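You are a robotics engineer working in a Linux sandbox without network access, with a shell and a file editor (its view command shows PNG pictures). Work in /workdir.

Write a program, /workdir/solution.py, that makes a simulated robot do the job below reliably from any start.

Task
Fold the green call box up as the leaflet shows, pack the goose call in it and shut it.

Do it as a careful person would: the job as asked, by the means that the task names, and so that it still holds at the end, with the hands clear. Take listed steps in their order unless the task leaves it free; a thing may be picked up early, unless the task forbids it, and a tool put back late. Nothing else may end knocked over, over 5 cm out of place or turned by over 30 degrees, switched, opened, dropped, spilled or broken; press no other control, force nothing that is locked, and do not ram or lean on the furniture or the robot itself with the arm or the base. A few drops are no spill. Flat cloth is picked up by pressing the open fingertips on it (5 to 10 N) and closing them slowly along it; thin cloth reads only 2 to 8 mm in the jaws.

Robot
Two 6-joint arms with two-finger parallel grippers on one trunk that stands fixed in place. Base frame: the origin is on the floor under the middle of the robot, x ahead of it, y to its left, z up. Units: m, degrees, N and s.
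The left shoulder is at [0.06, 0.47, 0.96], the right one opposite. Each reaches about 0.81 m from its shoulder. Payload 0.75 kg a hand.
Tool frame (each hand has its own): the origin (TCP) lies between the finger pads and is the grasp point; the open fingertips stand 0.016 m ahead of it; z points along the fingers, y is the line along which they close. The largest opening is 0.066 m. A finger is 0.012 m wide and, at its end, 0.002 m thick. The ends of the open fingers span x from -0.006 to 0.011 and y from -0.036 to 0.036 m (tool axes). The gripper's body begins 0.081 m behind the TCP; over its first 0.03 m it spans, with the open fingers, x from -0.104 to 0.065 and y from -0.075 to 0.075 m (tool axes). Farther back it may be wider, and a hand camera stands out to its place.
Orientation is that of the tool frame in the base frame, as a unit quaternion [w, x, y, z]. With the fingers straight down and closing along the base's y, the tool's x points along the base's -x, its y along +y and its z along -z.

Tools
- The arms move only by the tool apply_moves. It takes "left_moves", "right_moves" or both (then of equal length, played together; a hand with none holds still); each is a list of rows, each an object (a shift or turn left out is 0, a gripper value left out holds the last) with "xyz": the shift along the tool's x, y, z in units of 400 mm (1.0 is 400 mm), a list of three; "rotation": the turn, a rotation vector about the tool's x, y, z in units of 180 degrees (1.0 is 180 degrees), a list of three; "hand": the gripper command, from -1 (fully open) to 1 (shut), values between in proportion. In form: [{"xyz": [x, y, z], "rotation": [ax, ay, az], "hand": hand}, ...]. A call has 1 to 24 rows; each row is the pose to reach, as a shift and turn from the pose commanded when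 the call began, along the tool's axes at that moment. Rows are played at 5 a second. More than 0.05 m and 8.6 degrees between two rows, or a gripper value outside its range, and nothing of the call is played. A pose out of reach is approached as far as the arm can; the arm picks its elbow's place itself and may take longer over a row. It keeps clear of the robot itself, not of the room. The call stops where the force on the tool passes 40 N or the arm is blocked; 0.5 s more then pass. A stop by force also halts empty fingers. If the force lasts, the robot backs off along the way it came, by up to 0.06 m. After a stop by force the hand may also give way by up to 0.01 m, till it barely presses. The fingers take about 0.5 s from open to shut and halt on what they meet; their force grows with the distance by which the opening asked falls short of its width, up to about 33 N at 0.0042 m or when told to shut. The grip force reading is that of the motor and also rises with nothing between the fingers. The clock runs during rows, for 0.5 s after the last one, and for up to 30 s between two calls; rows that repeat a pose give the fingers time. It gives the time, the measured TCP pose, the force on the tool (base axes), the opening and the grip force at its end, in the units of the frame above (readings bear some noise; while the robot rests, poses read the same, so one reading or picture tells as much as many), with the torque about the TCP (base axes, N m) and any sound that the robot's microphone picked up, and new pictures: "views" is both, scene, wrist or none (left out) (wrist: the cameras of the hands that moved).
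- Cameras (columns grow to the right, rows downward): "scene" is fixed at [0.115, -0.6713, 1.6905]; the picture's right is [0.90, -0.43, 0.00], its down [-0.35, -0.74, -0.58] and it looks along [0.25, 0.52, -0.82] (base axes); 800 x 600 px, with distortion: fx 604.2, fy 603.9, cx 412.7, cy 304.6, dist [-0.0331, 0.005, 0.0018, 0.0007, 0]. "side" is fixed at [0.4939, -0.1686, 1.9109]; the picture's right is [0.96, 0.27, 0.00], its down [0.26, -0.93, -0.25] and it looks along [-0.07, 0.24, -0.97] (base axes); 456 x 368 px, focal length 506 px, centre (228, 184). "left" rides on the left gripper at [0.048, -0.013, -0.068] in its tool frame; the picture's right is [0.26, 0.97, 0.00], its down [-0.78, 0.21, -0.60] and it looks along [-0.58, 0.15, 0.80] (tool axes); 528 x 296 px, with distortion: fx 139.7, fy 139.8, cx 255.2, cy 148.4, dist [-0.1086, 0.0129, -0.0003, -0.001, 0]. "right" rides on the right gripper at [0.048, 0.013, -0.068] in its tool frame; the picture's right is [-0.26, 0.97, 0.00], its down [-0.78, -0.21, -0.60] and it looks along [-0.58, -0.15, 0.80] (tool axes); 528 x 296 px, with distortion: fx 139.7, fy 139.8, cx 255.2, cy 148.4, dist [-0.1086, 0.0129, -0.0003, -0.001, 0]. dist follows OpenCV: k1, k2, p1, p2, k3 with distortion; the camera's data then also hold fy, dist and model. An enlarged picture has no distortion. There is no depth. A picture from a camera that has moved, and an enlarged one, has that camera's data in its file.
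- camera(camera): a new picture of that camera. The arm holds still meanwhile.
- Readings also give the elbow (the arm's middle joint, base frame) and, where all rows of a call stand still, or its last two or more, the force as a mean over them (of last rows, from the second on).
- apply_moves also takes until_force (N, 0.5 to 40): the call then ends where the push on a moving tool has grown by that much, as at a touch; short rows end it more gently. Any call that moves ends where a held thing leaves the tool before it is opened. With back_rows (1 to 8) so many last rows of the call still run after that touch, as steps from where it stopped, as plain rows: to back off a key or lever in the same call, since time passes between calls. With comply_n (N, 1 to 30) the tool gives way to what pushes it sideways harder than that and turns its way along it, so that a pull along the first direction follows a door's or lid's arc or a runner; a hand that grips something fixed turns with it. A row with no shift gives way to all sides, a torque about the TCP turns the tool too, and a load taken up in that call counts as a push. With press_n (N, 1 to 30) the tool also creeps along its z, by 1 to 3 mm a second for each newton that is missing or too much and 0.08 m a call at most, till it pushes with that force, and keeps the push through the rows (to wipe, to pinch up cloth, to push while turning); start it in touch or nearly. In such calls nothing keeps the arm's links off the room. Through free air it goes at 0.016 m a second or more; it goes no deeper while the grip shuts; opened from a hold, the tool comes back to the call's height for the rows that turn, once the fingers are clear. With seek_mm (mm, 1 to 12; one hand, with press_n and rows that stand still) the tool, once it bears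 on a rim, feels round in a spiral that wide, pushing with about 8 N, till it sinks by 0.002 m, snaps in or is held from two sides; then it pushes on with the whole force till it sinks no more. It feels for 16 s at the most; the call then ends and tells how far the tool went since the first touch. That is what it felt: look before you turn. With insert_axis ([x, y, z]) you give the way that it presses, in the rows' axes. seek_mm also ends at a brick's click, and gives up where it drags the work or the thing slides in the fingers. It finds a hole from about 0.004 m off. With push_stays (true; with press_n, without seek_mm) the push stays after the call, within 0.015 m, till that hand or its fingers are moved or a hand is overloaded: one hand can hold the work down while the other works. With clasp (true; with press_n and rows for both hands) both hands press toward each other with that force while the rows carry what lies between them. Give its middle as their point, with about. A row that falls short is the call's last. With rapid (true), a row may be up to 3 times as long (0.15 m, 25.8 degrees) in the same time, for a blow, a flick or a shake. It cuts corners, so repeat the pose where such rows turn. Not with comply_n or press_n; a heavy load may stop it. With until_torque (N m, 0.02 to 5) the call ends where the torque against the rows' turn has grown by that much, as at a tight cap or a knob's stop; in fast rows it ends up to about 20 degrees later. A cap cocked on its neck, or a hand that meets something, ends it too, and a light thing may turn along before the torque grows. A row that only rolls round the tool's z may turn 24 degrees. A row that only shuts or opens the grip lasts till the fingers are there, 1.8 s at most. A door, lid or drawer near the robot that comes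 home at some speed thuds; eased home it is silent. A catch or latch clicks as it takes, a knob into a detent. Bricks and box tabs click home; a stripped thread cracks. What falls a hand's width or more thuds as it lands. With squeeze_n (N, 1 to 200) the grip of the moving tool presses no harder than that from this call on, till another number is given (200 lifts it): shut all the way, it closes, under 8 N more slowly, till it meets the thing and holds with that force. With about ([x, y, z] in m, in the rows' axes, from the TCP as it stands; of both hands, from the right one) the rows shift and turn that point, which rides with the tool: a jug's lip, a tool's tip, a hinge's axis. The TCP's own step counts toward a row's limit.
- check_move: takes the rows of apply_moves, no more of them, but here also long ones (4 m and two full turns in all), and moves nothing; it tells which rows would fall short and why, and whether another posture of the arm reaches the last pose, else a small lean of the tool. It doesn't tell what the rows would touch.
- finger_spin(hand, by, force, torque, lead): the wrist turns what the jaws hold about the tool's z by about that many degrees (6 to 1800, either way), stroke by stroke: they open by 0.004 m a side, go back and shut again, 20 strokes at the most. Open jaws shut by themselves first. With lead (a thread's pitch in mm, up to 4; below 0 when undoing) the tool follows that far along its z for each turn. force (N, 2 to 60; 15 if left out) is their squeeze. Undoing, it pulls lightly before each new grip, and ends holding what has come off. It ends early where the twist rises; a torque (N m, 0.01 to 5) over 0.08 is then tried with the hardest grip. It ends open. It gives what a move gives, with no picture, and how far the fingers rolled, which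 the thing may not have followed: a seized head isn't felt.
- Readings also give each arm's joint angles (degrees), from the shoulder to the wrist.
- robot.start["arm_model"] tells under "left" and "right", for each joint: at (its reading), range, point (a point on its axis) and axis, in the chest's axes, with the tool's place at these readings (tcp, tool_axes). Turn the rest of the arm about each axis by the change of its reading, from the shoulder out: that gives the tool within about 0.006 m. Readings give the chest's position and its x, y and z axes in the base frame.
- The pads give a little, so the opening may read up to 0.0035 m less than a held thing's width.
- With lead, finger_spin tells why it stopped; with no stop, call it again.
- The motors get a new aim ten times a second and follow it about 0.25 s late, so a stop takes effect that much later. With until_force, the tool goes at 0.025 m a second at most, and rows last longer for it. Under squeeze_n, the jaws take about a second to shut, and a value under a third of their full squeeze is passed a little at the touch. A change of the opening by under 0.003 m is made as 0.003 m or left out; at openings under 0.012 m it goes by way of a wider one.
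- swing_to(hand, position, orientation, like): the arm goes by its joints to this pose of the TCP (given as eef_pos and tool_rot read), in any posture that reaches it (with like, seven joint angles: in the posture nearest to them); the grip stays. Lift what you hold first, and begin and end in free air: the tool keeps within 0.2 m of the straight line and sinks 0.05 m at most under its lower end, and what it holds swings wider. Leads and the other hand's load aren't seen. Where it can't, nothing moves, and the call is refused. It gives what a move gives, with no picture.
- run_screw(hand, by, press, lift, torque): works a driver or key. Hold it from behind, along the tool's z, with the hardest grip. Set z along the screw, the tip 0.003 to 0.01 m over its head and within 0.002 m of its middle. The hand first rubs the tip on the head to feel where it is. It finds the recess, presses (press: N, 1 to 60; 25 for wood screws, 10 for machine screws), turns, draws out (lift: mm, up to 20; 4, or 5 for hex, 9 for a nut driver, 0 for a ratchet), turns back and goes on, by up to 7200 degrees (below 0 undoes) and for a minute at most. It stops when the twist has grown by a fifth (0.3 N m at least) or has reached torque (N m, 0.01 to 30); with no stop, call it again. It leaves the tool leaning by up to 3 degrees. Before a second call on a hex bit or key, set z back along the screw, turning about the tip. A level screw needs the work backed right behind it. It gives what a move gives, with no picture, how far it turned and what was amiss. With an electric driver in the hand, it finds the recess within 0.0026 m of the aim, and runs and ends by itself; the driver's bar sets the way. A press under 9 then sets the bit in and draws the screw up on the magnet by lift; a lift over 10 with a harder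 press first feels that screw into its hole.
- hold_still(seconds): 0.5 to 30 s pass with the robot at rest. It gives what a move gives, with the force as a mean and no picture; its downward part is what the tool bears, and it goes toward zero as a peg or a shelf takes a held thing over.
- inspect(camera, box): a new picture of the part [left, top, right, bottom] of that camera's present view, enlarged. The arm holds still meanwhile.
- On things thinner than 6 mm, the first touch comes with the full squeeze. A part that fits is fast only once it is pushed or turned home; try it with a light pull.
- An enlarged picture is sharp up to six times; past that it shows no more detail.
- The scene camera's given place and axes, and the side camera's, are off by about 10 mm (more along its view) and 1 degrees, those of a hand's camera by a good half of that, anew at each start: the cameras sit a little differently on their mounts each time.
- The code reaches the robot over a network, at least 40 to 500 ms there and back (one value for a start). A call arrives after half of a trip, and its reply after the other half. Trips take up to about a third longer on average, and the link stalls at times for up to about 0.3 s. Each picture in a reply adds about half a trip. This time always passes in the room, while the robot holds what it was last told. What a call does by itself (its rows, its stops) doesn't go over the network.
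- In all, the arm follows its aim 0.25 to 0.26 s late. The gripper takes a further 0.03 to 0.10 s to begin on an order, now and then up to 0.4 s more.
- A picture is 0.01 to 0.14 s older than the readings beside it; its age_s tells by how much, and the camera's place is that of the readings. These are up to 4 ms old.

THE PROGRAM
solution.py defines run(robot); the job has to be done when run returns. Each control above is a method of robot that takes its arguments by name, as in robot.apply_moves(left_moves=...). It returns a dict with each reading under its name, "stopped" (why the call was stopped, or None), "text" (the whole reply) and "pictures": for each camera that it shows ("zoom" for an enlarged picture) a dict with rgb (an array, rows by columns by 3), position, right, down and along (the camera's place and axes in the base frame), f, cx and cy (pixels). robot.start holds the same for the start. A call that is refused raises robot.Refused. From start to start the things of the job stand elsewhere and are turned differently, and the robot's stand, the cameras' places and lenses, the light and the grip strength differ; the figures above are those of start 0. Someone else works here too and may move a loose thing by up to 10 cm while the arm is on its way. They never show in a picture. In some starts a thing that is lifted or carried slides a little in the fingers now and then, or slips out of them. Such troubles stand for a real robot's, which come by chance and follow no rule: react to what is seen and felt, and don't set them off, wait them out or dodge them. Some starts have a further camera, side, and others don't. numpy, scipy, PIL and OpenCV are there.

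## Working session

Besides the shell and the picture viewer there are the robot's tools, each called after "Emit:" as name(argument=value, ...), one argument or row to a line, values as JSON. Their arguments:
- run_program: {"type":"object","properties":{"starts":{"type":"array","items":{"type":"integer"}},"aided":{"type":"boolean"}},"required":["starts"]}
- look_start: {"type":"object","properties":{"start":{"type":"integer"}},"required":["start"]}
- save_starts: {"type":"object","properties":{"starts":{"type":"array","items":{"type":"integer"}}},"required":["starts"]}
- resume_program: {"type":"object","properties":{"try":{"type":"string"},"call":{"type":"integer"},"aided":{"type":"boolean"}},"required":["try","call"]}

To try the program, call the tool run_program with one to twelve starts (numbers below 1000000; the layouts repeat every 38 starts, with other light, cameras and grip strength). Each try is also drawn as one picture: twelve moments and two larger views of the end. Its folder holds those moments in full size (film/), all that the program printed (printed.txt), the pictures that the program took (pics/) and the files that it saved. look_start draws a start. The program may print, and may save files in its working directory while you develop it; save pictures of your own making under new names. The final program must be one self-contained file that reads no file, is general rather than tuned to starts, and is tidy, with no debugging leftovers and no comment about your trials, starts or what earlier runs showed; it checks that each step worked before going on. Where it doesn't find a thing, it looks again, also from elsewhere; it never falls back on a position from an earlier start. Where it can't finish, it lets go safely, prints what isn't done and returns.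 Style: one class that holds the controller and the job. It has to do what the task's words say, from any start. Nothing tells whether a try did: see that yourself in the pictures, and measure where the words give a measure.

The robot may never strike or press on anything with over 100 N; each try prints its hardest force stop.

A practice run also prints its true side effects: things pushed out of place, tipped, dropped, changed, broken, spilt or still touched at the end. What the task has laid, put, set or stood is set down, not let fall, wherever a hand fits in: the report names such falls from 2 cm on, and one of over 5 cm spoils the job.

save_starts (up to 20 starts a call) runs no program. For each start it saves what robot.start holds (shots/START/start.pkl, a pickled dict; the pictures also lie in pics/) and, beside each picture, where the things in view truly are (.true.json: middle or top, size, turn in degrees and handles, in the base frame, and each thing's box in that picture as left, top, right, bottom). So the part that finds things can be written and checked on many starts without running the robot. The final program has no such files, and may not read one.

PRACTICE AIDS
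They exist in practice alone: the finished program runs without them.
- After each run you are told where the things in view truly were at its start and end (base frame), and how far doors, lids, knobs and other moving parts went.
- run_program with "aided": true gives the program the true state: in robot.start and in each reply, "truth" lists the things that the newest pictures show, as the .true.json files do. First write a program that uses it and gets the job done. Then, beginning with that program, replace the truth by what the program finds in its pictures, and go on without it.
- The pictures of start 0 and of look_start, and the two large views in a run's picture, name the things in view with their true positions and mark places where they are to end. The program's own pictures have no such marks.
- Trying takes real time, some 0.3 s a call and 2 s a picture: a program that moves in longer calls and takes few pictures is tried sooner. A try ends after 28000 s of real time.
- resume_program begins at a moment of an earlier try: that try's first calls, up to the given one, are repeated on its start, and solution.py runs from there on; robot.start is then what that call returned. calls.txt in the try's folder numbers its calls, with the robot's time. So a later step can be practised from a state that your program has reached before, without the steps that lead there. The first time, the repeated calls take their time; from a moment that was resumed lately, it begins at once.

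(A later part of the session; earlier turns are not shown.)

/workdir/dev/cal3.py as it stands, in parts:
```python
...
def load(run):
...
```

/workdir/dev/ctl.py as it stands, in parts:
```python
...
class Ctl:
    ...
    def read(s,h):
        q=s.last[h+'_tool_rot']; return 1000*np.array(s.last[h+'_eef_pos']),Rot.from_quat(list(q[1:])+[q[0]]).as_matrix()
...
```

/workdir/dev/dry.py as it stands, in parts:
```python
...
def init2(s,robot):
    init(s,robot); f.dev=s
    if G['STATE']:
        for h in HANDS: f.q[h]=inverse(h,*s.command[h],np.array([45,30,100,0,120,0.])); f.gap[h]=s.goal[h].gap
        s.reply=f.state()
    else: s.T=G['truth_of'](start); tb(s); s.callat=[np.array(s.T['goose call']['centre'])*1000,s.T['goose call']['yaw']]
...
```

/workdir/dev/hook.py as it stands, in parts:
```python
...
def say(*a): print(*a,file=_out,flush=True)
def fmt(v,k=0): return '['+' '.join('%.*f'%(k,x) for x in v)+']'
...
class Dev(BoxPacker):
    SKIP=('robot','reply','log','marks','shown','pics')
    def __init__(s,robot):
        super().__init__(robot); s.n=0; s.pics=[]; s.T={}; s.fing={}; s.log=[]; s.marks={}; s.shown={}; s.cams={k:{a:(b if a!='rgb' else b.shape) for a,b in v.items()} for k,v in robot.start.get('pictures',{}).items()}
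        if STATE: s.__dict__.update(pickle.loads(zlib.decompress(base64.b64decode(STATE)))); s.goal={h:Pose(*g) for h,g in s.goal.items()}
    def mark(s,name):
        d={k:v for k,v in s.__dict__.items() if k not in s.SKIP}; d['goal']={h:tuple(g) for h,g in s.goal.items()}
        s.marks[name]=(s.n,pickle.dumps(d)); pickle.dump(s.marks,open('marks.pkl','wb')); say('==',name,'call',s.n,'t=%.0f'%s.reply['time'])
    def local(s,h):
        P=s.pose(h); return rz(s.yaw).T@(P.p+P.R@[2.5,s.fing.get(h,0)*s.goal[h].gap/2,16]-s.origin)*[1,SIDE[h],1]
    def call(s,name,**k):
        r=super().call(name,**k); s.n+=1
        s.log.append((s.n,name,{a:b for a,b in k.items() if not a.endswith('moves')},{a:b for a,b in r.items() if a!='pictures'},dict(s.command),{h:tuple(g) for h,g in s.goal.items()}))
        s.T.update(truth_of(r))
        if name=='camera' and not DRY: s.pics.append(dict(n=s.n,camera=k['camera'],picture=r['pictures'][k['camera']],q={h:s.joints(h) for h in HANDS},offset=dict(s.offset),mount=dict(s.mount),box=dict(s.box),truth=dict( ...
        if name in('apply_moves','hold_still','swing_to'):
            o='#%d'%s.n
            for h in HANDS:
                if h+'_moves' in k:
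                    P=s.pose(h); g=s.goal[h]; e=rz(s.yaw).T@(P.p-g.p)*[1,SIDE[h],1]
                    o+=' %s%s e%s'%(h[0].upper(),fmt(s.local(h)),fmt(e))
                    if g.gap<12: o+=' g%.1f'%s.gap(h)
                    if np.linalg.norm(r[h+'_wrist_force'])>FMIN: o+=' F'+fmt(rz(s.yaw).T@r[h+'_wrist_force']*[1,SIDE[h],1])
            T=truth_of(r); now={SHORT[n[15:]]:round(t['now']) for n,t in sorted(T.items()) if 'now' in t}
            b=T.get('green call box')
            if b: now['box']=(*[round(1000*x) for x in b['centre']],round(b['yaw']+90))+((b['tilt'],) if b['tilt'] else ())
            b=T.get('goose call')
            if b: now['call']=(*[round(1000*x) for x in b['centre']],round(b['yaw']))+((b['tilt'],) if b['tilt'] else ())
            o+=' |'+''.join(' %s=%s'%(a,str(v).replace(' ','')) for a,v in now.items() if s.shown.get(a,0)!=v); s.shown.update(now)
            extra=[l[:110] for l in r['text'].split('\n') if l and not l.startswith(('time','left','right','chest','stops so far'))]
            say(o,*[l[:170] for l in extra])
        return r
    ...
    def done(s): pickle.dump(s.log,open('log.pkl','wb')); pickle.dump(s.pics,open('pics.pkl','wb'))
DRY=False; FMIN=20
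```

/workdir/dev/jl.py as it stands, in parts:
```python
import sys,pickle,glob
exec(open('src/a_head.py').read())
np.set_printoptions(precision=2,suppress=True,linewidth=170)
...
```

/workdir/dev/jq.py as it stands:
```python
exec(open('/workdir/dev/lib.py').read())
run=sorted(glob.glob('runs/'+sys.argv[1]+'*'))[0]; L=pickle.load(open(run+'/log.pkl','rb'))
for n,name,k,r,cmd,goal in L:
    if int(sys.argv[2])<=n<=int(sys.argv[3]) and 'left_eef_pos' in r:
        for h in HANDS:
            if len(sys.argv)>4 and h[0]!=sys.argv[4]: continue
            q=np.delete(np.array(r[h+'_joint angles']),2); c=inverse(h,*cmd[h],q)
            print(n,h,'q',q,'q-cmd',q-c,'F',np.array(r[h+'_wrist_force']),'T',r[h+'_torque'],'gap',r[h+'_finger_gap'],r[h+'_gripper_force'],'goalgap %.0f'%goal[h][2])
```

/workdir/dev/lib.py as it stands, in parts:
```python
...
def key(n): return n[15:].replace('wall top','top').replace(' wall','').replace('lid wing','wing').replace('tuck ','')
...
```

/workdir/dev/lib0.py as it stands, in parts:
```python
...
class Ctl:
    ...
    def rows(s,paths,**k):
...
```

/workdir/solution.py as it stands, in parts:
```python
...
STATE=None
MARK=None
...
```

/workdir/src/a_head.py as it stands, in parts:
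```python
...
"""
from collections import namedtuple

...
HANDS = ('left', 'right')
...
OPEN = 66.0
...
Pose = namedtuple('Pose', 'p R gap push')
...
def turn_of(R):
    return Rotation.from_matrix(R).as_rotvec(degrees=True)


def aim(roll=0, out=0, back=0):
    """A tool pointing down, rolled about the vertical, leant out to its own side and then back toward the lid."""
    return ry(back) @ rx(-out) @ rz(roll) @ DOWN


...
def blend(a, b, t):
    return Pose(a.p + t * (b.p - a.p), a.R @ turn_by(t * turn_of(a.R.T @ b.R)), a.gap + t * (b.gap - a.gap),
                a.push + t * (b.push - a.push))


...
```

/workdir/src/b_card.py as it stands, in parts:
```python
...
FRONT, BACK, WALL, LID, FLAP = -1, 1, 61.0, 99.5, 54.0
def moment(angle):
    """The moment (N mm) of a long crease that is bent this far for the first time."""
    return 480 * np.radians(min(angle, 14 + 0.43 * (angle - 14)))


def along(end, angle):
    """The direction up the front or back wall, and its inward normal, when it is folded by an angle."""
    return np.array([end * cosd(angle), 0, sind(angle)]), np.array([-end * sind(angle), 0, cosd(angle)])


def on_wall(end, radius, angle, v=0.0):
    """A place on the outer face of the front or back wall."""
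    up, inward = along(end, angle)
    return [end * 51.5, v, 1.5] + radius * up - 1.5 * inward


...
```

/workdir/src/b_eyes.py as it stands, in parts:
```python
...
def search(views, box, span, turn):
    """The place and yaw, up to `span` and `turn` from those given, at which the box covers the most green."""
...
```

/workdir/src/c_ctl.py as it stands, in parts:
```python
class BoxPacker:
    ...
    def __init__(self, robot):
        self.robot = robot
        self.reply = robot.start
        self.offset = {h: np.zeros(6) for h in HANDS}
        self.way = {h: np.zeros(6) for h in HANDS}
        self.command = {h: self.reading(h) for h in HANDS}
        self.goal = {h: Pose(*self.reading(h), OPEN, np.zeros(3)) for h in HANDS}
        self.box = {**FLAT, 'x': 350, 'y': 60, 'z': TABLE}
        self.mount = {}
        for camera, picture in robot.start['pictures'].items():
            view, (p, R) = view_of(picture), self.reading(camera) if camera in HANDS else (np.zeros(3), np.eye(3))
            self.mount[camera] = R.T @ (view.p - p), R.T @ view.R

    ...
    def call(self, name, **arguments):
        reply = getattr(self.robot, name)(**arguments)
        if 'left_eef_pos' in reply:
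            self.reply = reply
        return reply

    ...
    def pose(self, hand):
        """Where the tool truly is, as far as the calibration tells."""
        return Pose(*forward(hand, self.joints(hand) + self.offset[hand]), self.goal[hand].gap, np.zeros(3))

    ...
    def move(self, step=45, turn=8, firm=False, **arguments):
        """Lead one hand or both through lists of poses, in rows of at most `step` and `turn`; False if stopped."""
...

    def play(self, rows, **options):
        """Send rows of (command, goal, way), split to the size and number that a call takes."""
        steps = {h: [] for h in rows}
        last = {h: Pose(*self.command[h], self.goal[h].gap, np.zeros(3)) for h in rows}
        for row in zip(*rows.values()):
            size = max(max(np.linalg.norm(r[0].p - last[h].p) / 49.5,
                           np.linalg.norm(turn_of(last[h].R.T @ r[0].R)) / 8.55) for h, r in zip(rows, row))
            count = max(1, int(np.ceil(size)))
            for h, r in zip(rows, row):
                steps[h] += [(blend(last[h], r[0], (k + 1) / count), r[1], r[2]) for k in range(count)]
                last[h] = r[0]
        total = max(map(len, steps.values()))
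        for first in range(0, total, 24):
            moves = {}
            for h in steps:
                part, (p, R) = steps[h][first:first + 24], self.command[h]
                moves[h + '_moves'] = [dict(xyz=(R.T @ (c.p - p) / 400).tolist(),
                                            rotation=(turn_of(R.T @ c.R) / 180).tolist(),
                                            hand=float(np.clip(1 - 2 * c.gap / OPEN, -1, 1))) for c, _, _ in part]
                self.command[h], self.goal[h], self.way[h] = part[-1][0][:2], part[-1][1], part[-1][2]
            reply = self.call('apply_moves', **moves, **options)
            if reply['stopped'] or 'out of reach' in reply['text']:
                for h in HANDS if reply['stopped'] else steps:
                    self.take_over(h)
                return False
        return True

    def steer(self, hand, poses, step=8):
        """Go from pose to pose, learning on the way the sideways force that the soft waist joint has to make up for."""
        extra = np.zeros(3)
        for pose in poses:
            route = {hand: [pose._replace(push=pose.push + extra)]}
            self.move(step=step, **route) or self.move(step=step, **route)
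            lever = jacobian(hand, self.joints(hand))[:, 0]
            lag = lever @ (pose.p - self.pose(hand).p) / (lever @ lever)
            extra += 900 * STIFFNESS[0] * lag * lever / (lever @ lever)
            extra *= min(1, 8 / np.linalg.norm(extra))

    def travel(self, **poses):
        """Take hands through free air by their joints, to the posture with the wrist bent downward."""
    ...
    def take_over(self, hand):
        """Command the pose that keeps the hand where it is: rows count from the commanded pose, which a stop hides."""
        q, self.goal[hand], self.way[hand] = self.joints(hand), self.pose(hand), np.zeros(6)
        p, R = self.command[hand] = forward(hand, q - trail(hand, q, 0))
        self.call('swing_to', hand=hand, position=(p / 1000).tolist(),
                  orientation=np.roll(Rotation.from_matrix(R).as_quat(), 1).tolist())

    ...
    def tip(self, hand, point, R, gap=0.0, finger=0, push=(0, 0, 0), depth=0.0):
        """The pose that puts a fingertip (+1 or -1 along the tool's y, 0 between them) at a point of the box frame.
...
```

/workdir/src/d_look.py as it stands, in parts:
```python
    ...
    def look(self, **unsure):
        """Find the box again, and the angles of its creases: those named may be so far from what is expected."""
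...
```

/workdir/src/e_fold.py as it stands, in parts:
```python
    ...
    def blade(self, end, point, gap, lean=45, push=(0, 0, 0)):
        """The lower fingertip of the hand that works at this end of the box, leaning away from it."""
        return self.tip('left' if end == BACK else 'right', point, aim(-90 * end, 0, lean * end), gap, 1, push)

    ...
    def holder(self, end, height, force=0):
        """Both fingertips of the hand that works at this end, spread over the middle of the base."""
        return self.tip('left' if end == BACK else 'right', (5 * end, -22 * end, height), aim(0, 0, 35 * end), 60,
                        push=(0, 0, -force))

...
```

```bash
cd /workdir && cat dev/s3.py; for i in 018 019 020; do echo $i; cut -c1-130 runs/${i}_start8/out.txt | tail -22; done
```

```text
def wall(sign, r, a):
    n=np.array([-sign*sind(a),0,cosd(a)])
    return np.array([sign*(51.5+r*cosd(a)),0,1.5+r*sind(a)])-1.5*n, n
def moment(a): return .95*np.radians(min(a,14+.43*(a-14)))
def run(robot):
    global FMIN; FMIN=0
    c=Dev(robot)
    if not MARK:
        c.offset={'left':np.array([1.16,.55,-.64,-2.62,.07,.9]),'right':np.array([.42,.36,-.42,-1.25,-.12,-2.7])}
        for h in HANDS: c.take_over(h)
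        c.true_box()
        for i in range(3):
            if abs(c.yaw-95)<6: break
            c.drag(np.array([335,50,740.]),95)
            if not DRY: c.true_box()
        c.mark('turned')
    H=aim(0,0,35); V=np.array([0,22,0])
    hold=lambda w,f=0:c.tip('left',(-10,-22,w),H,60,push=(0,0,-f))
    for trial,(lean,Fr,top) in enumerate(((45,10,12),(45,15,12),(20,10,12),(20,15,12),(45,12,30))):
        R=aim(90,0,-lean)
        fin=lambda p,gap=50,push=(0,0,0):c.tip('right',p+V,R,gap,1,push)
        if trial==0:
            c.travel(left=hold(70),right=fin([-125,0,70]))
            c.move(left=[hold(12)],right=[fin([-125,0,10])])
            c.move(step=4,left=[hold(3,14)])
        else: c.move(right=[fin([-125,0,30]),fin([-125,0,10])])
        if not DRY: c.true_box()
        say('trial',lean,Fr)
        w=2*sind(lean)
        c.move(step=3,right=[fin([-120,0,w],push=(0,0,-2)),fin([-113,0,w],push=(2,0,-1)),fin([-112,0,w],push=(Fr/2,0,-2)),fin([-112,0,w],push=(Fr,0,-2))])
        P=[]
        for a in np.arange(0,top+1,3):
            p,n=wall(-1,60.5,a); P.append(fin(p+w*n,50,n*moment(a)/.06+Fr*np.array([cosd(a),0,-sind(a)])))
        c.move(right=P)
        c.move(right=[c.shifted('right',(-10,0,0))])
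    c.done()
018
#15 R[-110 23 15] e[1 1 1] F[-0 12 -13] | F=11
#16 R[-121 20 13] e[-1 -2 -1] F[7 9 -10] | F=0
#17 R[-126 23 9] e[-1 1 -1] F[-6 -6 5] |
trial 45 15
#18 R[-111 24 1] e[1 2 -0] F[-9 8 -10] |
#19 R[-110 23 14] e[1 1 0] F[-6 8 -13] | F=12 box=(338,53,741,93)
#20 R[-121 21 13] e[-0 -1 -1] F[7 8 -10] | F=0
#21 R[-126 18 8] e[-1 -4 -3] F[-5 -3 4] |
trial 20 10
#22 R[-112 21 0] e[0 -1 -1] F[-11 -2 -6] |
#23 R[-101 18 18] e[9 -4 5] F[2 3 -8] |
#24 R[-123 25 12] e[-2 3 -1] F[10 11 -7] |
#25 R[-126 22 10] e[-1 0 -0] F[2 2 4] |
trial 20 15
#26 R[-111 20 0] e[1 -2 -0] F[-20 -5 -5] | F=1
#27 R[-110 20 11] e[1 -2 -2] F[-13 0 -12] | F=11
#28 R[-122 25 14] e[-1 3 0] F[11 9 -6] | F=0
#29 R[-124 27 13] e[1 4 3] F[-1 -1 5] |
trial 45 12
#30 R[-112 23 1] e[0 1 -0] F[-12 0 -6] |
#31 R[-103 23 32] e[1 1 1] F[-13 -1 -6] | F=30
#32 R[-114 21 31] e[-0 -1 -0] F[7 9 -9] | F=9
019
#25 L[280 -0 70] e[-0 -0 0] |
#26 L[280 3 11] e[1 3 -0] | box=(338,56,742,93)
#27 L[266 1 1] e[-0 1 -0] F[8 5 9] | F=33 box=(342,53,742,94)
#28 L[226 0 116] e[-1 0 1] | B=11 Lid=26 T=8 box=(343,52,742,94,1)
#29 L[239 0 114] e[0 0 -0] F[-4 -10 -7] | B=-1 F=36 Lid=5 T=0 box=(341,56,742,93)
#30 L[276 2 2] e[0 2 -1] |
== flap call 30 t=62
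#31 L[237 -1 1] e[25 -1 -2] | B=0 F=35 Lid=9 box=(342,56,742,93) stopped in row 7 (left hand): the force on the tool passed its li
#32 L[179 -4 91] e[3 -3 4] | B=15 F=38 Lo=1 Lid=21 Ro=1 T=2 box=(343,55,746,92,5)
#33 L[26 -1 144] e[-1 -0 5] | B=88 F=39 Lid=15 T=-5 box=(343,54,746,92,5)
#35 L[236 -24 29] e[1 -2 4] g0.0 | B=39 F=35 Lid=9 T=-1 box=(343,55,741,92)
== lid call 35 t=75
#36 L[112 -26 29] e[2 -4 4] g0.0 | B=50 F=36 Lo=0 Lid=10 Ro=0 box=(344,54,744,91,3)
#37 L[59 -19 64] e[-12 3 13] g0.0 | B=79 F=37 Lo=1 Lid=9 box=(343,54,746,92,5)
#38 L[28 -10 63] e[-15 11 9] g0.0 F[10 6 6] | B=109 box=(343,54,746,91,5)
#39 L[18 -11 49] e[-9 10 1] g0.0 F[12 6 9] | B=126 F=32 Lo=0 Lid=-5 box=(345,53,741,91)
#40 L[4 -14 39] e[-6 8 4] g0.0 F[18 9 24] | B=140 Lbe=-4 Lid=-30 Rbe=-4 box=(348,50,741,91)
== both call 41 t=83
#42 | B=145 F=30 Lbe=-20 Lid=-37 Rbe=-20
#43 L[75 -25 55] e[0 -3 6] g0.0 R[-73 25 51] e[1 3 5] g0.0 F[8 9 -8] | B=83 F=34 Lbe=-8 Lid=-18 Rbe=-8 box=(349,42,742,91)
#44 L[135 -25 73] e[-1 -3 4] g0.0 R[-114 26 90] e[-0 4 5] g0.0 F[6 9 -7] |
== walls call 45 t=103
020
#26 L[280 3 12] e[1 3 0] |
#27 L[260 5 1] e[-5 5 -0] | Lo=0 box=(345,48,742,95)
#28 L[222 4 115] e[-4 4 0] | box=(345,47,742,95)
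#29 L[239 1 114] e[1 1 -1] |
#30 L[276 2 2] e[0 1 -1] |
== flap call 30 t=62
#31 L[251 1 2] e[-1 1 -1] | box=(345,38,741,95)
#32 L[175 0 88] e[-1 0 1] | box=(345,38,742,95)
#33 L[52 2 145] e[-2 2 1] |
#35 L[235 -21 25] e[0 1 -0] g0.0 |
== lid call 35 t=74
#36 L[111 -22 24] e[1 0 -1] g0.0 |
#37 L[61 -16 56] e[-10 6 5] g0.0 |
#38 L[33 -12 57] e[-11 10 3] g0.0 |
#39 L[18 -10 45] e[-9 11 -3] g0.0 |
#40 L[8 -8 25] e[-3 13 -10] g0.0 |
== both call 41 t=82
#42 |
#43 |
#44 L[74 -21 49] e[-1 1 0] g0.0 R[-72 22 41] e[-1 0 0] g0.0 F[8 9 -9] |
#45 L[134 -22 69] e[-2 -0 -0] g0.0 R[-112 25 82] e[-0 3 1] g0.0 F[7 9 -7] |
== walls call 46 t=118
```

```bash
cd /workdir && cat > dev/mk.py <<'E'
import sys,pickle,base64,zlib,glob
# mk.py exp.py [run:mark ...]: solution.py = src + harness + experiment
src=''.join(open(f).read() for f in sorted(glob.glob('src/*.py')) if 'z_' not in f)+open('dev/hook.py').read()
states=[]
for a in sys.argv[2:]:
    run,mark=a.split(':'); run=sorted(glob.glob('runs/'+run+'*'))[0]; n,d=pickle.load(open(run+'/marks.pkl','rb'))[mark][:2]
    m=pickle.load(open(run+'/marks.pkl','rb'))[mark]
    if len(m)>2: key=m[2]
    else:
        r=[l[3] for l in pickle.load(open(run+'/log.pkl','rb')) if l[0]<=n and 'left_eef_pos' in l[3]][-1]; key=[*r['left_eef_pos'],*r['right_eef_pos'],r['time']/1000]
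    states.append((list(map(float,key)),mark,base64.b64encode(zlib.compress(d)).decode())); print('resume',run[5:],'call',n)
src+='STATES=%r\n'%states
open('solution.py','w').write(src+open('dev/'+sys.argv[1]).read())
E
python3 - <<'E'
import re
s=open('/workdir/dev/hook.py').read()
s=s.replace("""        if STATE: s.__dict__""","""        global STATE,MARK; STATE=MARK=None
        if STATES and (DRY or robot.start['time']>5): _,MARK,STATE=min(STATES,key=lambda e:0 if DRY else np.abs(np.array(e[0])-s.key()).sum())
        if STATE: s.__dict__""")
s=s.replace("""    def mark(s,name):""","""    def key(s): return [*s.reply['left_eef_pos'],*s.reply['right_eef_pos'],s.reply['time']/1000]
    def mark(s,name):""")
s=s.replace("s.marks[name]=(s.n,pickle.dumps(d));","s.marks[name]=(s.n,pickle.dumps(d),s.key());")
s=s.replace("SKIP=('robot','reply','log','marks','shown','pics')","SKIP=('robot','reply','log','marks','shown','pics','rows')")
s=s.replace("s.n=0; s.pics=[]","s.n=0; s.rows={}; s.pics=[]")
s=s.replace("{h:tuple(g) for h,g in s.goal.items()}))","{h:tuple(g) for h,g in s.goal.items()},dict(offset=dict(s.offset),box=dict(s.box),moves={a:b for a,b in k.items() if a.endswith('moves')},where=[f.name for f in __import__('traceback').extract_stack()][-8:])))")
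open('/workdir/dev/hook.py','w').write(s)
s=open('/workdir/dev/jq.py').read().replace("for n,name,k,r,cmd,goal in L","for n,name,k,r,cmd,goal,*_ in L"); open('/workdir/dev/jq.py','w').write(s)
E
grep -h "stopped in" runs/048*/out.txt | head -3 | cut -c1-400; python3 - <<'E'
import pickle
L=pickle.load(open('/workdir/runs/048_start12/log.pkl','rb'))
for l in L:
    if l[3].get('stopped'): print(repr(l[3]['stopped'])); print(l[3]['text']); print(l[3].keys())
L=pickle.load(open('/workdir/runs/048_start2/log.pkl','rb'))
for l in L:
    if l[3].get('stopped'): print(repr(l[3]['stopped']))
L=pickle.load(open('/workdir/runs/040_start8/log.pkl','rb'))
for l in L:
    if 'click' in l[3].get('text',''): print({k:v for k,v in l[3].items() if 'heard' in k or 'sound' in k})
E
head -5 runs/048_start2/calls.txt; tail -3 runs/048_start2/calls.txt
```

```text
#92 L[271 -2 2] e[13 -3 0] | box=(335,59,741,89) stopped in row 10 (left hand): the force on the tool passed its limit at 40 N (the readings are from after the
#87 L[231 4 108] e[-47 3 94] | B=0 Lid=3 T=0 stopped in row 2 (right hand): the force on the tool passed its limit at 40 N (the readings are from after the
#115 L[270 -4 2] e[16 -5 -0] | F=147 stopped in row 4 (left hand): the force on the tool passed its limit at 40 N (the readings are from after the 
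'stopped in row 10 (left hand): the force on the tool passed its limit at 40 N (the readings are from after the stop); the commanded pose is now the measured one'
time: 143.8
left_eef_pos: [0.3296, 0.3234, 0.7697]
left_tool_rot: [-0.012, -0.012, 0.904, -0.426]
left_wrist_force: [0.0, -2.8, 0.4]
left_torque: [0.2, -0.14, 0.12]
left_finger_gap: 0.0657
left_gripper_force: 0.2
left_joint angles: [-1.6, 30.4, 0.0, 136.3, 77.0, 52.3, -70.8]
left_elbow: [0.2631, 0.4761, 1.1889]
right_eef_pos: [0.3406, 0.0534, 0.7597]
right_tool_rot: [-0.22, 0.698, -0.653, -0.194]
right_wrist_force: [0.4, 0.3, 1.0]
right_torque: [0.01, -0.23, -0.04]
right_finger_gap: 0.0601
right_gripper_force: 0.1
right_joint angles: [56.0, 48.4, 0.0, 80.9, 41.0, 27.0, -70.9]
right_elbow: [0.2071, -0.251, 1.1149]
left joints allow a turn about the tool's z of: [100.0, -240.0]
chest position: [0.0002, 0.0, 0.9602]
chest axes: [[1.0, 0.0, 0.0], [0.0, 1.0, 0.0001], [0.0, -0.0001, 1.0]]
stops so far: 1, the hardest at 40 N
stopped in row 10 (left hand): the force on the tool passed its limit at 40 N (the readings are from after the stop); the commanded pose is now the measured one
dict_keys(['stopped', 'text', 'time', 'left_eef_pos', 'left_tool_rot', 'left_wrist_force', 'left_torque', 'left_finger_gap', 'left_gripper_force', 'left_joint angles', 'left_elbow', 'right_eef_pos', 'right_tool_rot', 'right_wrist_force', 'right_torque', 'right_finger_gap', 'right_gripper_force', 'right_joint angles', 'right_elbow', "left joints allow a turn about the tool's z of", 'chest position', 'chest axes', 'stops so far', 'stopped in row 10 (left hand)', 'truth'])
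'stopped in row 2 (right hand): the force on the tool passed its limit at 40 N (the readings are from after the stop); the commanded pose is now the measured one'
'stopped in row 4 (left hand): the force on the tool passed its limit at 40 N (the readings are from after the stop); the commanded pose is now the measured one'
{'heard': 'click'}
{'heard': 'click'}
1 0.9 s swing_to
2 1.8 s swing_to
3 3.7 s apply_moves
4 3.8 s camera
5 4.1 s camera
297 584.4 s camera
298 586.8 s apply_moves
299 587.1 s camera
```

```bash
cd /workdir && python3 - <<'E'
s=open('src/c_ctl.py').read()
old=s[s.index("    def play(self, rows, **options):"):s.index("    def steer(")]
new='''    def play(self, rows, again=True, **options):
        """Send rows of (command, goal, way), split to the size and number that a call takes.

        The force reading holds friction and jolts, so a first stop by force does not end the move.
        """
        steps = {h: [] for h in rows}
        last = {h: Pose(*self.command[h], self.goal[h].gap, np.zeros(3)) for h in rows}
        for row in zip(*rows.values()):
            size = max(max(np.linalg.norm(r[0].p - last[h].p) / 49.5,
                           np.linalg.norm(turn_of(last[h].R.T @ r[0].R)) / 8.55) for h, r in zip(rows, row))
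            count = max(1, int(np.ceil(size)))
            for h, r in zip(rows, row):
                steps[h] += [(blend(last[h], r[0], (k + 1) / count), r[1], r[2]) for k in range(count)]
                last[h] = r[0]
        for first in range(0, max(map(len, steps.values())), 24):
            moves = {}
            for h in steps:
                part, (p, R) = steps[h][first:first + 24], self.command[h]
                moves[h + '_moves'] = [dict(xyz=(R.T @ (c.p - p) / 400).tolist(),
                                            rotation=(turn_of(R.T @ c.R) / 180).tolist(),
                                            hand=float(np.clip(1 - 2 * c.gap / OPEN, -1, 1))) for c, _, _ in part]
                self.command[h], self.goal[h], self.way[h] = part[-1][0][:2], part[-1][1], part[-1][2]
            reply = self.call('apply_moves', **moves, **options)
            self.sounds.append(reply.get('heard') or '')
            if reply['stopped']:
                holding = {h: [goal] * 2 for h, goal in self.goal.items() if h not in rows and goal.push.any()}
                for h in HANDS:
                    self.take_over(h)
                if holding and again:
                    self.move(step=10, again=False, **holding)
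                row = re.search(r'row (\\d+).*force', reply['stopped'])
                return bool(again and row) and self.move(step=12, again=False, **options, **{
                    h: [goal for _, goal, _ in steps[h][first + int(row[1]) - 1:]] for h in steps})
            if 'out of reach' in reply['text']:
                for h in steps:
                    self.take_over(h)
                return False
        return True

'''
s=s.replace(old,new)
s=s.replace("""            route = {hand: [pose._replace(push=pose.push + extra)]}
            self.move(step=step, **route) or self.move(step=step, **route)
""","""            self.move(step=step, **{hand: [pose._replace(push=pose.push + extra)]})
""")
s=s.replace("        self.mount = {}\n","        self.sounds = []\n        self.mount = {}\n")
open('src/c_ctl.py','w').write(s)
s=open('src/a_head.py').read().replace("from collections import namedtuple","import re\nfrom collections import namedtuple"); open('src/a_head.py','w').write(s)
E
cat > dev/p1.py <<'E'
def run(robot):
    global FMIN; FMIN=99
    c=Dev(robot)
    def ang(*n): return fmt([c.T['green call box '+k]['now'] for k in n],1)
    def pry(end,length,v,top,lean,push,err,slide):
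        hand,out='left' if end==BACK else 'right',np.array([end,0,0])
        edge=on_wall(end,length+err,0,v)+[0,0,.4]
        def touch(gone,side=0,inward=0,down=0,up=0): return c.blade(end,edge+gone*out+[0,side,up],OPEN,lean,[-end*inward,0,-down])
        c.move(step=20,**{hand:[touch(8,slide,up=25),touch(8,slide,up=7)]})
        route=[touch(8,slide,0,1,2),touch(7,slide,0,3),touch(5,slide,2,3)]+[touch(0,slide*k,push,3) for k in(1,.66,.33,0)]+[touch(0,0,push,d) for d in(2,1,0)]
        c.move(step=5,firm=True,**{hand:route})
        route=[]
        for w in (.7,1.4,2.2,3,4.5,7,*np.arange(12,top+1,6)):
            a=np.degrees(np.arcsin(w/length)); up,inward=along(end,a)
            route.append(c.blade(end,on_wall(end,length+err-a*(length-WALL)/800,a,v)+.4*inward,OPEN,lean,inward*moment(a)/length-(push if end==FRONT else max(4,push-w/2))*up))
        c.move(firm=True,step=12,**{hand:route})
        if not DRY: say('RES',end,'lean',lean,'push',push,'err',err,'slide',slide,ang('front wall') if end==FRONT else ang('back wall','lid','tuck flap'))
        c.move(step=12,**{hand:[touch(0,0,push/3,0,10),touch(12,up=10)]})
    try:
        c.travel(left=c.blade(BACK,(280,0,70),OPEN,10),right=c.holder(FRONT,70))
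        c.move(right=[c.holder(FRONT,15)]); c.move(step=4,right=[c.holder(FRONT,6,10)])
        for lean,push,err,slide in((10,8,0,15),(10,8,3,15),(10,8,-3,15),(10,5,0,15),(10,8,0,0),(3,8,0,15),(20,8,0,15)): pry(BACK,WALL+LID+FLAP,0,30,lean,push,err,slide)
        c.move(left=[c.blade(BACK,(282,0,90),OPEN,10)],right=[c.holder(FRONT,12),c.holder(FRONT,90)])
        c.look()
        c.travel(right=c.blade(FRONT,(-135,22,70),OPEN,10)); c.travel(left=c.holder(BACK,70))
        c.move(left=[c.holder(BACK,15)]); c.move(step=4,left=[c.holder(BACK,6,12)])
        for lean,push,err,slide in((10,12,0,15),(10,12,3,15),(10,12,-3,15),(10,9,0,15),(10,12,0,0),(3,12,0,15),(20,12,0,15)): pry(FRONT,WALL-.5,22,12,lean,push,err,slide)
    finally: c.done()
E
python3 dev/mk.py p1.py 048_start21:turned 048_start12:turned 048_start36:turned 048_start2:turned && sed -i "s/if G\['STATE'\]:/if G.get('STATE'):/" dev/dry.py && python3 dev/dry.py 21
```

```text
resume 048_start21 call 77
resume 048_start12 call 68
resume 048_start36 call 85
resume 048_start2 call 76
  #100 ['pry:1246'] {'left jump': -21}
  #108 [] {'left jump': -25}
  #115 ['pry:1248'] {'hands': 10}
  #116 ['pry:1253'] {'hands': 11}
  #119 ['pry:1248'] {'hands': 13}
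  #120 ['pry:1253'] {'hands': 14}
  #123 ['pry:1248'] {'hands': 7}
  #124 ['pry:1253'] {'hands': 9}
  #127 ['pry:1248'] {'hands': 16}
  #128 ['pry:1253'] {'hands': 16}
  #131 ['pry:1248'] {'hands': 11}
  #132 ['pry:1253'] {'hands': 11}
  #135 ['pry:1248'] {'hands': 2}
  #136 ['pry:1253'] {'hands': 3}
  #137 ['pry:1255'] {'hands': 15}
  #139 ['pry:1248'] {'hands': 22}
time 126 calls 65
```

```bash
cd /workdir && python3 - <<'E'
s=open('dev/p1.py').read()
s=s.replace("OPEN,lean","36,lean").replace("OPEN,10","36,15").replace("((10,","((15,").replace("(10,8","(15,8").replace("(10,5","(15,5").replace("(10,12","(15,12").replace("(10,9","(15,9").replace("(3,8","(10,8").replace("(3,12","(10,12").replace("(20,","(25,")
s=s.replace("c.travel(left=c.holder(BACK,70))","c.holder=lambda e,w,f=0:c.tip('left',(15,-22,w),aim(0,0,35),60,push=(0,0,-f)); c.travel(left=c.holder(BACK,70))").replace("    finally: c.done()","    finally: c.__dict__.pop('holder',0); c.done()")
open('dev/p1.py','w').write(s)
E
python3 dev/mk.py p1.py 048_start21:turned 048_start12:turned 048_start36:turned 048_start2:turned && python3 dev/dry.py 21
```

```text
resume 048_start21 call 77
resume 048_start12 call 68
resume 048_start36 call 85
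resume 048_start2 call 76
  #104 ['pry:1246'] {'left jump': -22}
  #108 [] {'left jump': -27}
time 126 calls 65
```

Emit:
resume_program(
  try="048_start21",
  call=77,
  aided=true,
)

```text
start 21: the program ran to its end; ended at 226 s after 81 calls; force stops 4, the hardest at 43 N; side effects: call box is still touched; picture: runs/049_start21/film.png
truly, at the start (base frame, m): green call box middle [0.341, 0.029, 0.741], turned -77.0 degrees; goose call middle [0.399, -0.267, 0.756], turned -81.0 degrees; green call box inside top [0.345, 0.03, 0.743], turned -77.0 degrees; green call box left outer wall middle [0.312, 0.155, 0.741], turned to -0.0 degrees (shut 90.0, open 0.0); green call box left back ear middle [0.393, 0.162, 0.741], turned to 0.0 degrees (shut 90.0, open 0.0); green call box back wall middle [0.421, 0.048, 0.741], turned to -0.0 degrees (shut 90.0, open 0.0); green call box left wall top middle [0.304, 0.188, 0.741], turned to -0.0 degrees (shut 90.0, open 0.0); green call box left front ear middle [0.236, 0.125, 0.741], turned to -0.0 degrees (shut 90.0, open 0.0); green call box front wall middle [0.262, 0.011, 0.741], turned to 0.0 degrees (shut 90.0, open 0.0); green call box left inner wall middle [0.296, 0.22, 0.741], turned to -0.0 degrees (shut 90.0, open 0.0); green call box right front ear middle [0.29, -0.104, 0.741], turned to -0.0 degrees (shut 90.0, open 0.0); green call box right wall top middle [0.379, -0.129, 0.741], turned to -0.0 degrees (shut 90.0, open 0.0); green call box right outer wall middle [0.371, -0.096, 0.741], turned to -0.0 degrees (shut 90.0, open 0.0); green call box right inner wall middle [0.387, -0.161, 0.741], turned to -0.0 degrees (shut 90.0, open 0.0); green call box left lid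 wing middle [0.474, 0.173, 0.741], turned to 0.0 degrees (shut 90.0, open 0.0); green call box lid middle [0.499, 0.067, 0.741], turned to -0.0 degrees (shut 90.0, open 0.0)
truly, at the end (base frame, m): green call box middle [0.344, 0.038, 0.741], turned 2.0 degrees; goose call middle [0.575, -0.276, 0.756], turned -91.0 degrees; green call box inside top [0.344, 0.042, 0.743], turned 2.0 degrees; green call box front wall middle [0.347, -0.044, 0.742], turned to 0.1 degrees (shut 90.0, open 0.0); green call box back wall middle [0.341, 0.12, 0.741], turned to 0.0 degrees (shut 90.0, open 0.0); green call box right front ear middle [0.465, -0.038, 0.742], turned to 0.1 degrees (shut 90.0, open 0.0); green call box right back ear middle [0.458, 0.123, 0.742], turned to 0.3 degrees (shut 90.0, open 0.0); green call box right outer wall middle [0.473, 0.043, 0.742], turned to 0.0 degrees (shut 90.0, open 0.0); green call box lid middle [0.338, 0.2, 0.742], turned to 0.1 degrees (shut 90.0, open 0.0); green call box right wall top middle [0.507, 0.044, 0.742], turned to -0.0 degrees (shut 90.0, open 0.0); green call box left front ear middle [0.23, -0.047, 0.742], turned to 0.2 degrees (shut 90.0, open 0.0); green call box left back ear middle [0.223, 0.114, 0.742], turned to 0.1 degrees (shut 90.0, open 0.0); green call box left outer wall middle [0.215, 0.033, 0.742], turned to 0.0 degrees (shut 90.0, open 0.0); green call box right lid wing middle [0.447, 0.205, 0.742], turned to 0.2 degrees (shut 90.0, open 0.0); green call box right inner wall middle [0.54, 0.046, 0.742], turned to -0.0 degrees (shut 90.0, open 0.0); green call box left lid wing middle [0.228, 0.196, 0.742], turned to 0.1 degrees (shut 90.0, open 0.0)
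truly, parts that move: green call box left outer wall turns from 90 (shut) to 0 (open) degrees: -0 at the start, -0 to -0 on the way, 0 at the end; green call box left back ear turns from 90 (shut) to 0 (open) degrees: 0 at the start, 0 to 0.1 on the way, 0.1 at the end; green call box back wall turns from 90 (shut) to 0 (open) degrees: -0 at the start, -0 to 0.1 on the way, 0 at the end; green call box left wall top turns from 90 (shut) to 0 (open) degrees: -0 at the start, -0 to -0 on the way, 0 at the end; green call box left front ear turns from 90 (shut) to 0 (open) degrees: -0 at the start, -0 to 0.2 on the way, 0.2 at the end; green call box front wall turns from 90 (shut) to 0 (open) degrees: 0 at the start, 0 to 13.6 on the way, 0.1 at the end; green call box left inner wall turns from 90 (shut) to 0 (open) degrees: -0 at the start, -0 to -0 on the way, 0 at the end; green call box right front ear turns from 90 (shut) to 0 (open) degrees: -0 at the start, -0.1 to 0.1 on the way, 0.1 at the end
```

Emit:
resume_program(
  try="048_start12",
  call=68,
  aided=true,
)

```text
start 12: the program ran to its end; ended at 222 s after 93 calls; force stops 9, the hardest at 45 N; side effects: call box is still touched; picture: runs/050_start12/film.png
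truly, at the start (base frame, m): green call box middle [0.292, 0.061, 0.741], turned -62.0 degrees; goose call middle [0.472, -0.143, 0.756], turned -78.0 degrees; green call box inside top [0.296, 0.063, 0.743], turned -62.0 degrees; green call box right inner wall middle [0.385, -0.111, 0.741], turned to -0.0 degrees (shut 90.0, open 0.0); green call box right front ear middle [0.277, -0.08, 0.741], turned to -0.0 degrees (shut 90.0, open 0.0); green call box right wall top middle [0.37, -0.082, 0.741], turned to -0.0 degrees (shut 90.0, open 0.0); green call box right outer wall middle [0.354, -0.052, 0.741], turned to -0.0 degrees (shut 90.0, open 0.0); green call box right back ear middle [0.419, -0.004, 0.741], turned to 0.0 degrees (shut 90.0, open 0.0); green call box front wall middle [0.22, 0.022, 0.741], turned to 0.0 degrees (shut 90.0, open 0.0); green call box left outer wall middle [0.231, 0.175, 0.741], turned to -0.0 degrees (shut 90.0, open 0.0); green call box left back ear middle [0.307, 0.203, 0.741], turned to 0.0 degrees (shut 90.0, open 0.0); green call box back wall middle [0.365, 0.1, 0.741], turned to -0.0 degrees (shut 90.0, open 0.0); green call box left wall top middle [0.215, 0.205, 0.741], turned to -0.0 degrees (shut 90.0, open 0.0); green call box left front ear middle [0.165, 0.126, 0.741], turned to -0.0 degrees (shut 90.0, open 0.0); green call box left inner wall middle [0.199, 0.234, 0.741], turned to -0.0 degrees (shut 90.0, open 0.0); green call box right lid wing middle [0.487, 0.043, 0.741], turned to 0.0 degrees (shut 90.0, open 0.0)
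truly, at the end (base frame, m): green call box middle [0.338, 0.046, 0.741], turned -1.0 degrees; goose call middle [0.586, -0.271, 0.756], turned -90.0 degrees; green call box inside top [0.339, 0.05, 0.743], turned -1.0 degrees; green call box front wall middle [0.337, -0.035, 0.742], turned to 0.4 degrees (shut 90.0, open 0.0); green call box back wall middle [0.34, 0.129, 0.742], turned to 0.0 degrees (shut 90.0, open 0.0); green call box right front ear middle [0.454, -0.036, 0.742], turned to 0.5 degrees (shut 90.0, open 0.0); green call box right back ear middle [0.457, 0.125, 0.742], turned to 0.3 degrees (shut 90.0, open 0.0); green call box right outer wall middle [0.467, 0.044, 0.742], turned to 0.0 degrees (shut 90.0, open 0.0); green call box lid middle [0.342, 0.209, 0.742], turned to -0.0 degrees (shut 90.0, open 0.0); green call box right wall top middle [0.501, 0.043, 0.742], turned to -0.0 degrees (shut 90.0, open 0.0); green call box left back ear middle [0.223, 0.129, 0.742], turned to 0.2 degrees (shut 90.0, open 0.0); green call box left front ear middle [0.219, -0.032, 0.742], turned to 0.3 degrees (shut 90.0, open 0.0); green call box left outer wall middle [0.209, 0.049, 0.742], turned to 0.1 degrees (shut 90.0, open 0.0); green call box right lid wing middle [0.451, 0.207, 0.742], turned to 0.3 degrees (shut 90.0, open 0.0); green call box right inner wall middle [0.534, 0.043, 0.742], turned to -0.0 degrees (shut 90.0, open 0.0); green call box left wall top middle [0.176, 0.049, 0.742], turned to -0.0 degrees (shut 90.0, open 0.0)
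truly, parts that move: green call box right inner wall turns from 90 (shut) to 0 (open) degrees: -0 at the start, -0 to -0 on the way, -0 at the end; green call box right front ear turns from 90 (shut) to 0 (open) degrees: -0 at the start, -0.1 to 0.5 on the way, 0.5 at the end; green call box right wall top turns from 90 (shut) to 0 (open) degrees: -0 at the start, -0 to -0 on the way, -0 at the end; green call box right outer wall turns from 90 (shut) to 0 (open) degrees: -0 at the start, -0 to 0.4 on the way, 0 at the end; green call box right back ear turns from 90 (shut) to 0 (open) degrees: 0 at the start, 0 to 0.3 on the way, 0.3 at the end; green call box front wall turns from 90 (shut) to 0 (open) degrees: 0 at the start, 0 to 12.3 on the way, 0.4 at the end; green call box left outer wall turns from 90 (shut) to 0 (open) degrees: -0 at the start, -0 to 0.2 on the way, 0.1 at the end; green call box left back ear turns from 90 (shut) to 0 (open) degrees: 0 at the start, 0 to 0.3 on the way, 0.2 at the end
```

```bash
cd /workdir; for r in runs/049* runs/050*; do echo $r; grep -h "RES\|stop" $r/out.txt | cut -c1-150; tail -3 $r/printed.txt | cut -c1-200; done
```

```text
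runs/049_start21
#82 L[272 16 0] e[6 14 -0] | stopped in row 8 (left hand): the force on the tool passed its limit at 41 N (the readings are from after the 
#86 L[266 5 1] e[-0 5 0] | box=(339,51,741,93) stopped in row 5 (right hand): the force on the tool passed its limit at 40 N (the readings are from af
RES 1 lean 15 push 8 err 0 slide 15 [0.0 0.5 -0.1]
RES 1 lean 15 push 8 err 3 slide 15 [0.0 0.5 -0.1]
RES 1 lean 15 push 8 err -3 slide 15 [-0.0 0.2 -0.1]
#100 L[273 15 0] e[7 14 -0] | stopped in row 9 (left hand): the force on the tool passed its limit at 42 N (the readings are from after the 
RES 1 lean 15 push 5 err 0 slide 15 [-0.0 0.2 -0.1]
RES 1 lean 15 push 8 err 0 slide 0 [-0.0 0.2 -0.1]
RES 1 lean 10 push 8 err 0 slide 15 [-0.0 0.2 -0.1]
#115 L[275 16 1] e[9 15 0] | stopped in row 6 (left hand): the force on the tool passed its limit at 43 N (the readings are from after the 
RES 1 lean 25 push 8 err 0 slide 15 [-0.0 0.2 -0.1]
RES -1 lean 15 push 12 err 0 slide 15 [-0.0]
RES -1 lean 15 push 12 err 3 slide 15 [0.7]
RES -1 lean 15 push 12 err -3 slide 15 [11.8]
RES -1 lean 15 push 9 err 0 slide 15 [0.1]
RES -1 lean 15 push 12 err 0 slide 0 [6.4]
RES -1 lean 10 push 12 err 0 slide 15 [13.6]
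RES -1 lean 25 push 12 err 0 slide 15 [0.1]
runs/050_start12
#73 L[274 15 1] e[8 14 0] | stopped in row 9 (left hand): the force on the tool passed its limit at 41 N (the readings are from after the 
#77 L[266 2 2] e[-0 2 2] | box=(336,57,741,88) stopped in row 4 (right hand): the force on the tool passed its limit at 40 N (the readings are from af
RES 1 lean 15 push 8 err 0 slide 15 [-0.0 0.1 -0.1]
#83 L[276 18 1] e[7 17 1] | stopped in row 8 (left hand): the force on the tool passed its limit at 41 N (the readings are from after the 
#86 L[272 14 1] e[3 13 1] | stopped in row 4 (left hand): the force on the tool passed its limit at 40 N (the readings are from after the 
RES 1 lean 15 push 8 err 3 slide 15 [-0.0 0.1 -0.1]
#92 L[271 15 1] e[8 14 1] | stopped in row 9 (left hand): the force on the tool passed its limit at 45 N (the readings are from after the 
#95 L[267 13 1] e[4 12 1] | stopped in row 4 (left hand): the force on the tool passed its limit at 41 N (the readings are from after the 
RES 1 lean 15 push 8 err -3 slide 15 [-0.0 0.0 -0.1]
#101 L[273 14 1] e[7 13 0] | stopped in row 9 (left hand): the force on the tool passed its limit at 40 N (the readings are from after the 
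RES 1 lean 15 push 5 err 0 slide 15 [-0.0 0.0 -0.1]
RES 1 lean 15 push 8 err 0 slide 0 [-0.0 0.0 -0.1]
RES 1 lean 10 push 8 err 0 slide 15 [-0.0 0.0 -0.1]
#116 L[274 13 2] e[8 12 1] | stopped in row 8 (left hand): the force on the tool passed its limit at 43 N (the readings are from after the 
#119 L[269 10 2] e[3 9 1] | stopped in row 4 (left hand): the force on the tool passed its limit at 40 N (the readings are from after the 
RES 1 lean 25 push 8 err 0 slide 15 [-0.0 0.0 -0.1]
RES -1 lean 15 push 12 err 0 slide 15 [-0.0]
RES -1 lean 15 push 12 err 3 slide 15 [0.8]
RES -1 lean 15 push 12 err -3 slide 15 [12.3]
RES -1 lean 15 push 9 err 0 slide 15 [0.6]
RES -1 lean 15 push 12 err 0 slide 0 [9.7]
RES -1 lean 10 push 12 err 0 slide 15 [0.0]
RES -1 lean 25 push 12 err 0 slide 15 [0.4]
```

```bash
cd /workdir && sed -n '5,40p' runs/049_start21/out.txt | cut -c1-110; python3 dev/jq.py 049 103 107 l; sed -n '/look/,$p' runs/049_start21/out.txt | tail -0; tail -36 runs/049_start21/out.txt | cut -c1-100 | head -22
```

```text
#82 L[272 16 0] e[6 14 -0] | stopped in row 8 (left hand): the force on the tool passed its limit at 41 N (the
#83 | box=(338,51,741,93)
#84 |
#85 R[-6 21 7] e[-1 -1 1] |
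#86 L[266 5 1] e[-0 5 0] | box=(339,51,741,93) stopped in row 5 (right hand): the force on the tool passed its
#87 |
#88 |
#89 L[259 0 32] e[-3 0 2] | box=(342,44,742,93)
RES 1 lean 15 push 8 err 0 slide 15 [0.0 0.5 -0.1]
#90 L[277 0 12] e[-1 0 2] |
#91 L[278 14 9] e[1 -1 1] |
#92 L[260 1 3] e[-9 1 3] |
#93 L[261 1 31] e[-4 1 0] |
RES 1 lean 15 push 8 err 3 slide 15 [0.0 0.5 -0.1]
#94 L[280 1 12] e[-1 1 1] |
#95 L[271 15 7] e[-0 0 -0] |
#96 L[254 1 3] e[-9 2 3] | box=(343,38,742,92)
#97 L[255 0 30] e[-4 0 1] |
RES 1 lean 15 push 8 err -3 slide 15 [-0.0 0.2 -0.1]
#98 L[274 1 12] e[-1 1 1] |
#99 L[274 16 8] e[-0 1 1] |
#100 L[273 15 0] e[7 14 -0] | stopped in row 9 (left hand): the force on the tool passed its limit at 42 N (th
#101 |
#102 |
#103 L[259 -2 3] e[-7 -2 3] |
#104 L[258 0 31] e[-4 0 1] |
RES 1 lean 15 push 5 err 0 slide 15 [-0.0 0.2 -0.1]
#105 L[277 0 11] e[-1 1 1] |
#106 L[274 -1 7] e[-0 -1 0] |
#107 L[256 -0 3] e[-9 -0 3] |
#108 L[259 -1 32] e[-4 -0 2] |
RES 1 lean 15 push 8 err 0 slide 0 [-0.0 0.2 -0.1]
#109 L[276 -1 13] e[-2 -0 2] |
#110 L[274 14 6] e[-0 -1 -1] |
#111 L[257 1 3] e[-9 2 2] |
#112 L[258 -0 31] e[-4 0 1] |
103 left q [ 26.1  18.6 135.4  35.9  20.2  -7.6] q-cmd [-0.1  1.   0.5 -0.1 -0.1  0.2] F [ 2.  -0.2 -2. ] T [-0.02, 0.29, -0.18] gap 0.036 0.0 goalgap 36
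104 left q [ 26.4  13.2 134.9  28.   25.6   1.3] q-cmd [-0.2  1.3  0.6  0.2 -0.3 -0.4] F [-1.1 -0.4 -8.7] T [-0.05, -0.27, 0.15] gap 0.036 0.1 goalgap 36
105 left q [ 23.   16.3 136.8  33.7  22.5  -8.1] q-cmd [ 0.1  1.2 -0.1  0.1  0.  -0.5] F [ 6.4 -2.8 -2.7] T [0.01, 0.2, -0.15] gap 0.036 0.1 goalgap 36
106 left q [ 23.6  17.2 136.5  34.2  21.6  -7.8] q-cmd [-0.2  0.2 -0.   0.   0.2 -0.3] F [2.2 0.7 4.5] T [0.0, 0.23, -0.13] gap 0.036 0.1 goalgap 36
107 left q [ 26.5  18.7 135.1  35.9  20.5  -7.5] q-cmd [-0.2  1.2  0.4 -0.3  0.2 -0.2] F [-0.2  0.7 -6.8] T [0.02, -0.09, 0.09] gap 0.036 0.0 goalgap 36
#130 L[16 -22 5] e[1 0 -1] | box=(343,38,741,92)
#131 R[-120 35 5] e[-0 -1 -2] |
#132 R[-113 36 5] e[-1 13 5] | F=4
#133 R[-83 4 20] e[27 -19 8] | F=0
RES -1 lean 15 push 12 err 0 slide 15 [-0.0]
#134 R[-124 23 11] e[-0 1 1] |
#135 R[-126 35 5] e[-3 -2 -3] |
#136 R[-113 33 5] e[2 10 5] | F=3
#137 R[-89 6 21] e[25 -17 8] | F=1
RES -1 lean 15 push 12 err 3 slide 15 [0.7]
#138 R[-129 22 10] e[-2 -0 0] |
#139 R[-119 34 5] e[-2 -3 -2] |
#140 R[-113 35 2] e[-4 13 2] |
#141 R[-112 34 13] e[-4 12 2] | F=12
RES -1 lean 15 push 12 err -3 slide 15 [11.8]
#142 R[-120 23 10] e[1 1 -1] | F=0
#143 R[-121 34 4] e[-1 -3 -3] |
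#144 R[-113 35 5] e[-1 13 5] | F=4
#145 R[-90 9 20] e[21 -13 8] | F=0
RES -1 lean 15 push 9 err 0 slide 15 [0.1]
#146 R[-125 21 11] e[-1 -1 1] |
#147 R[-121 19 8] e[-1 -3 0] |
```

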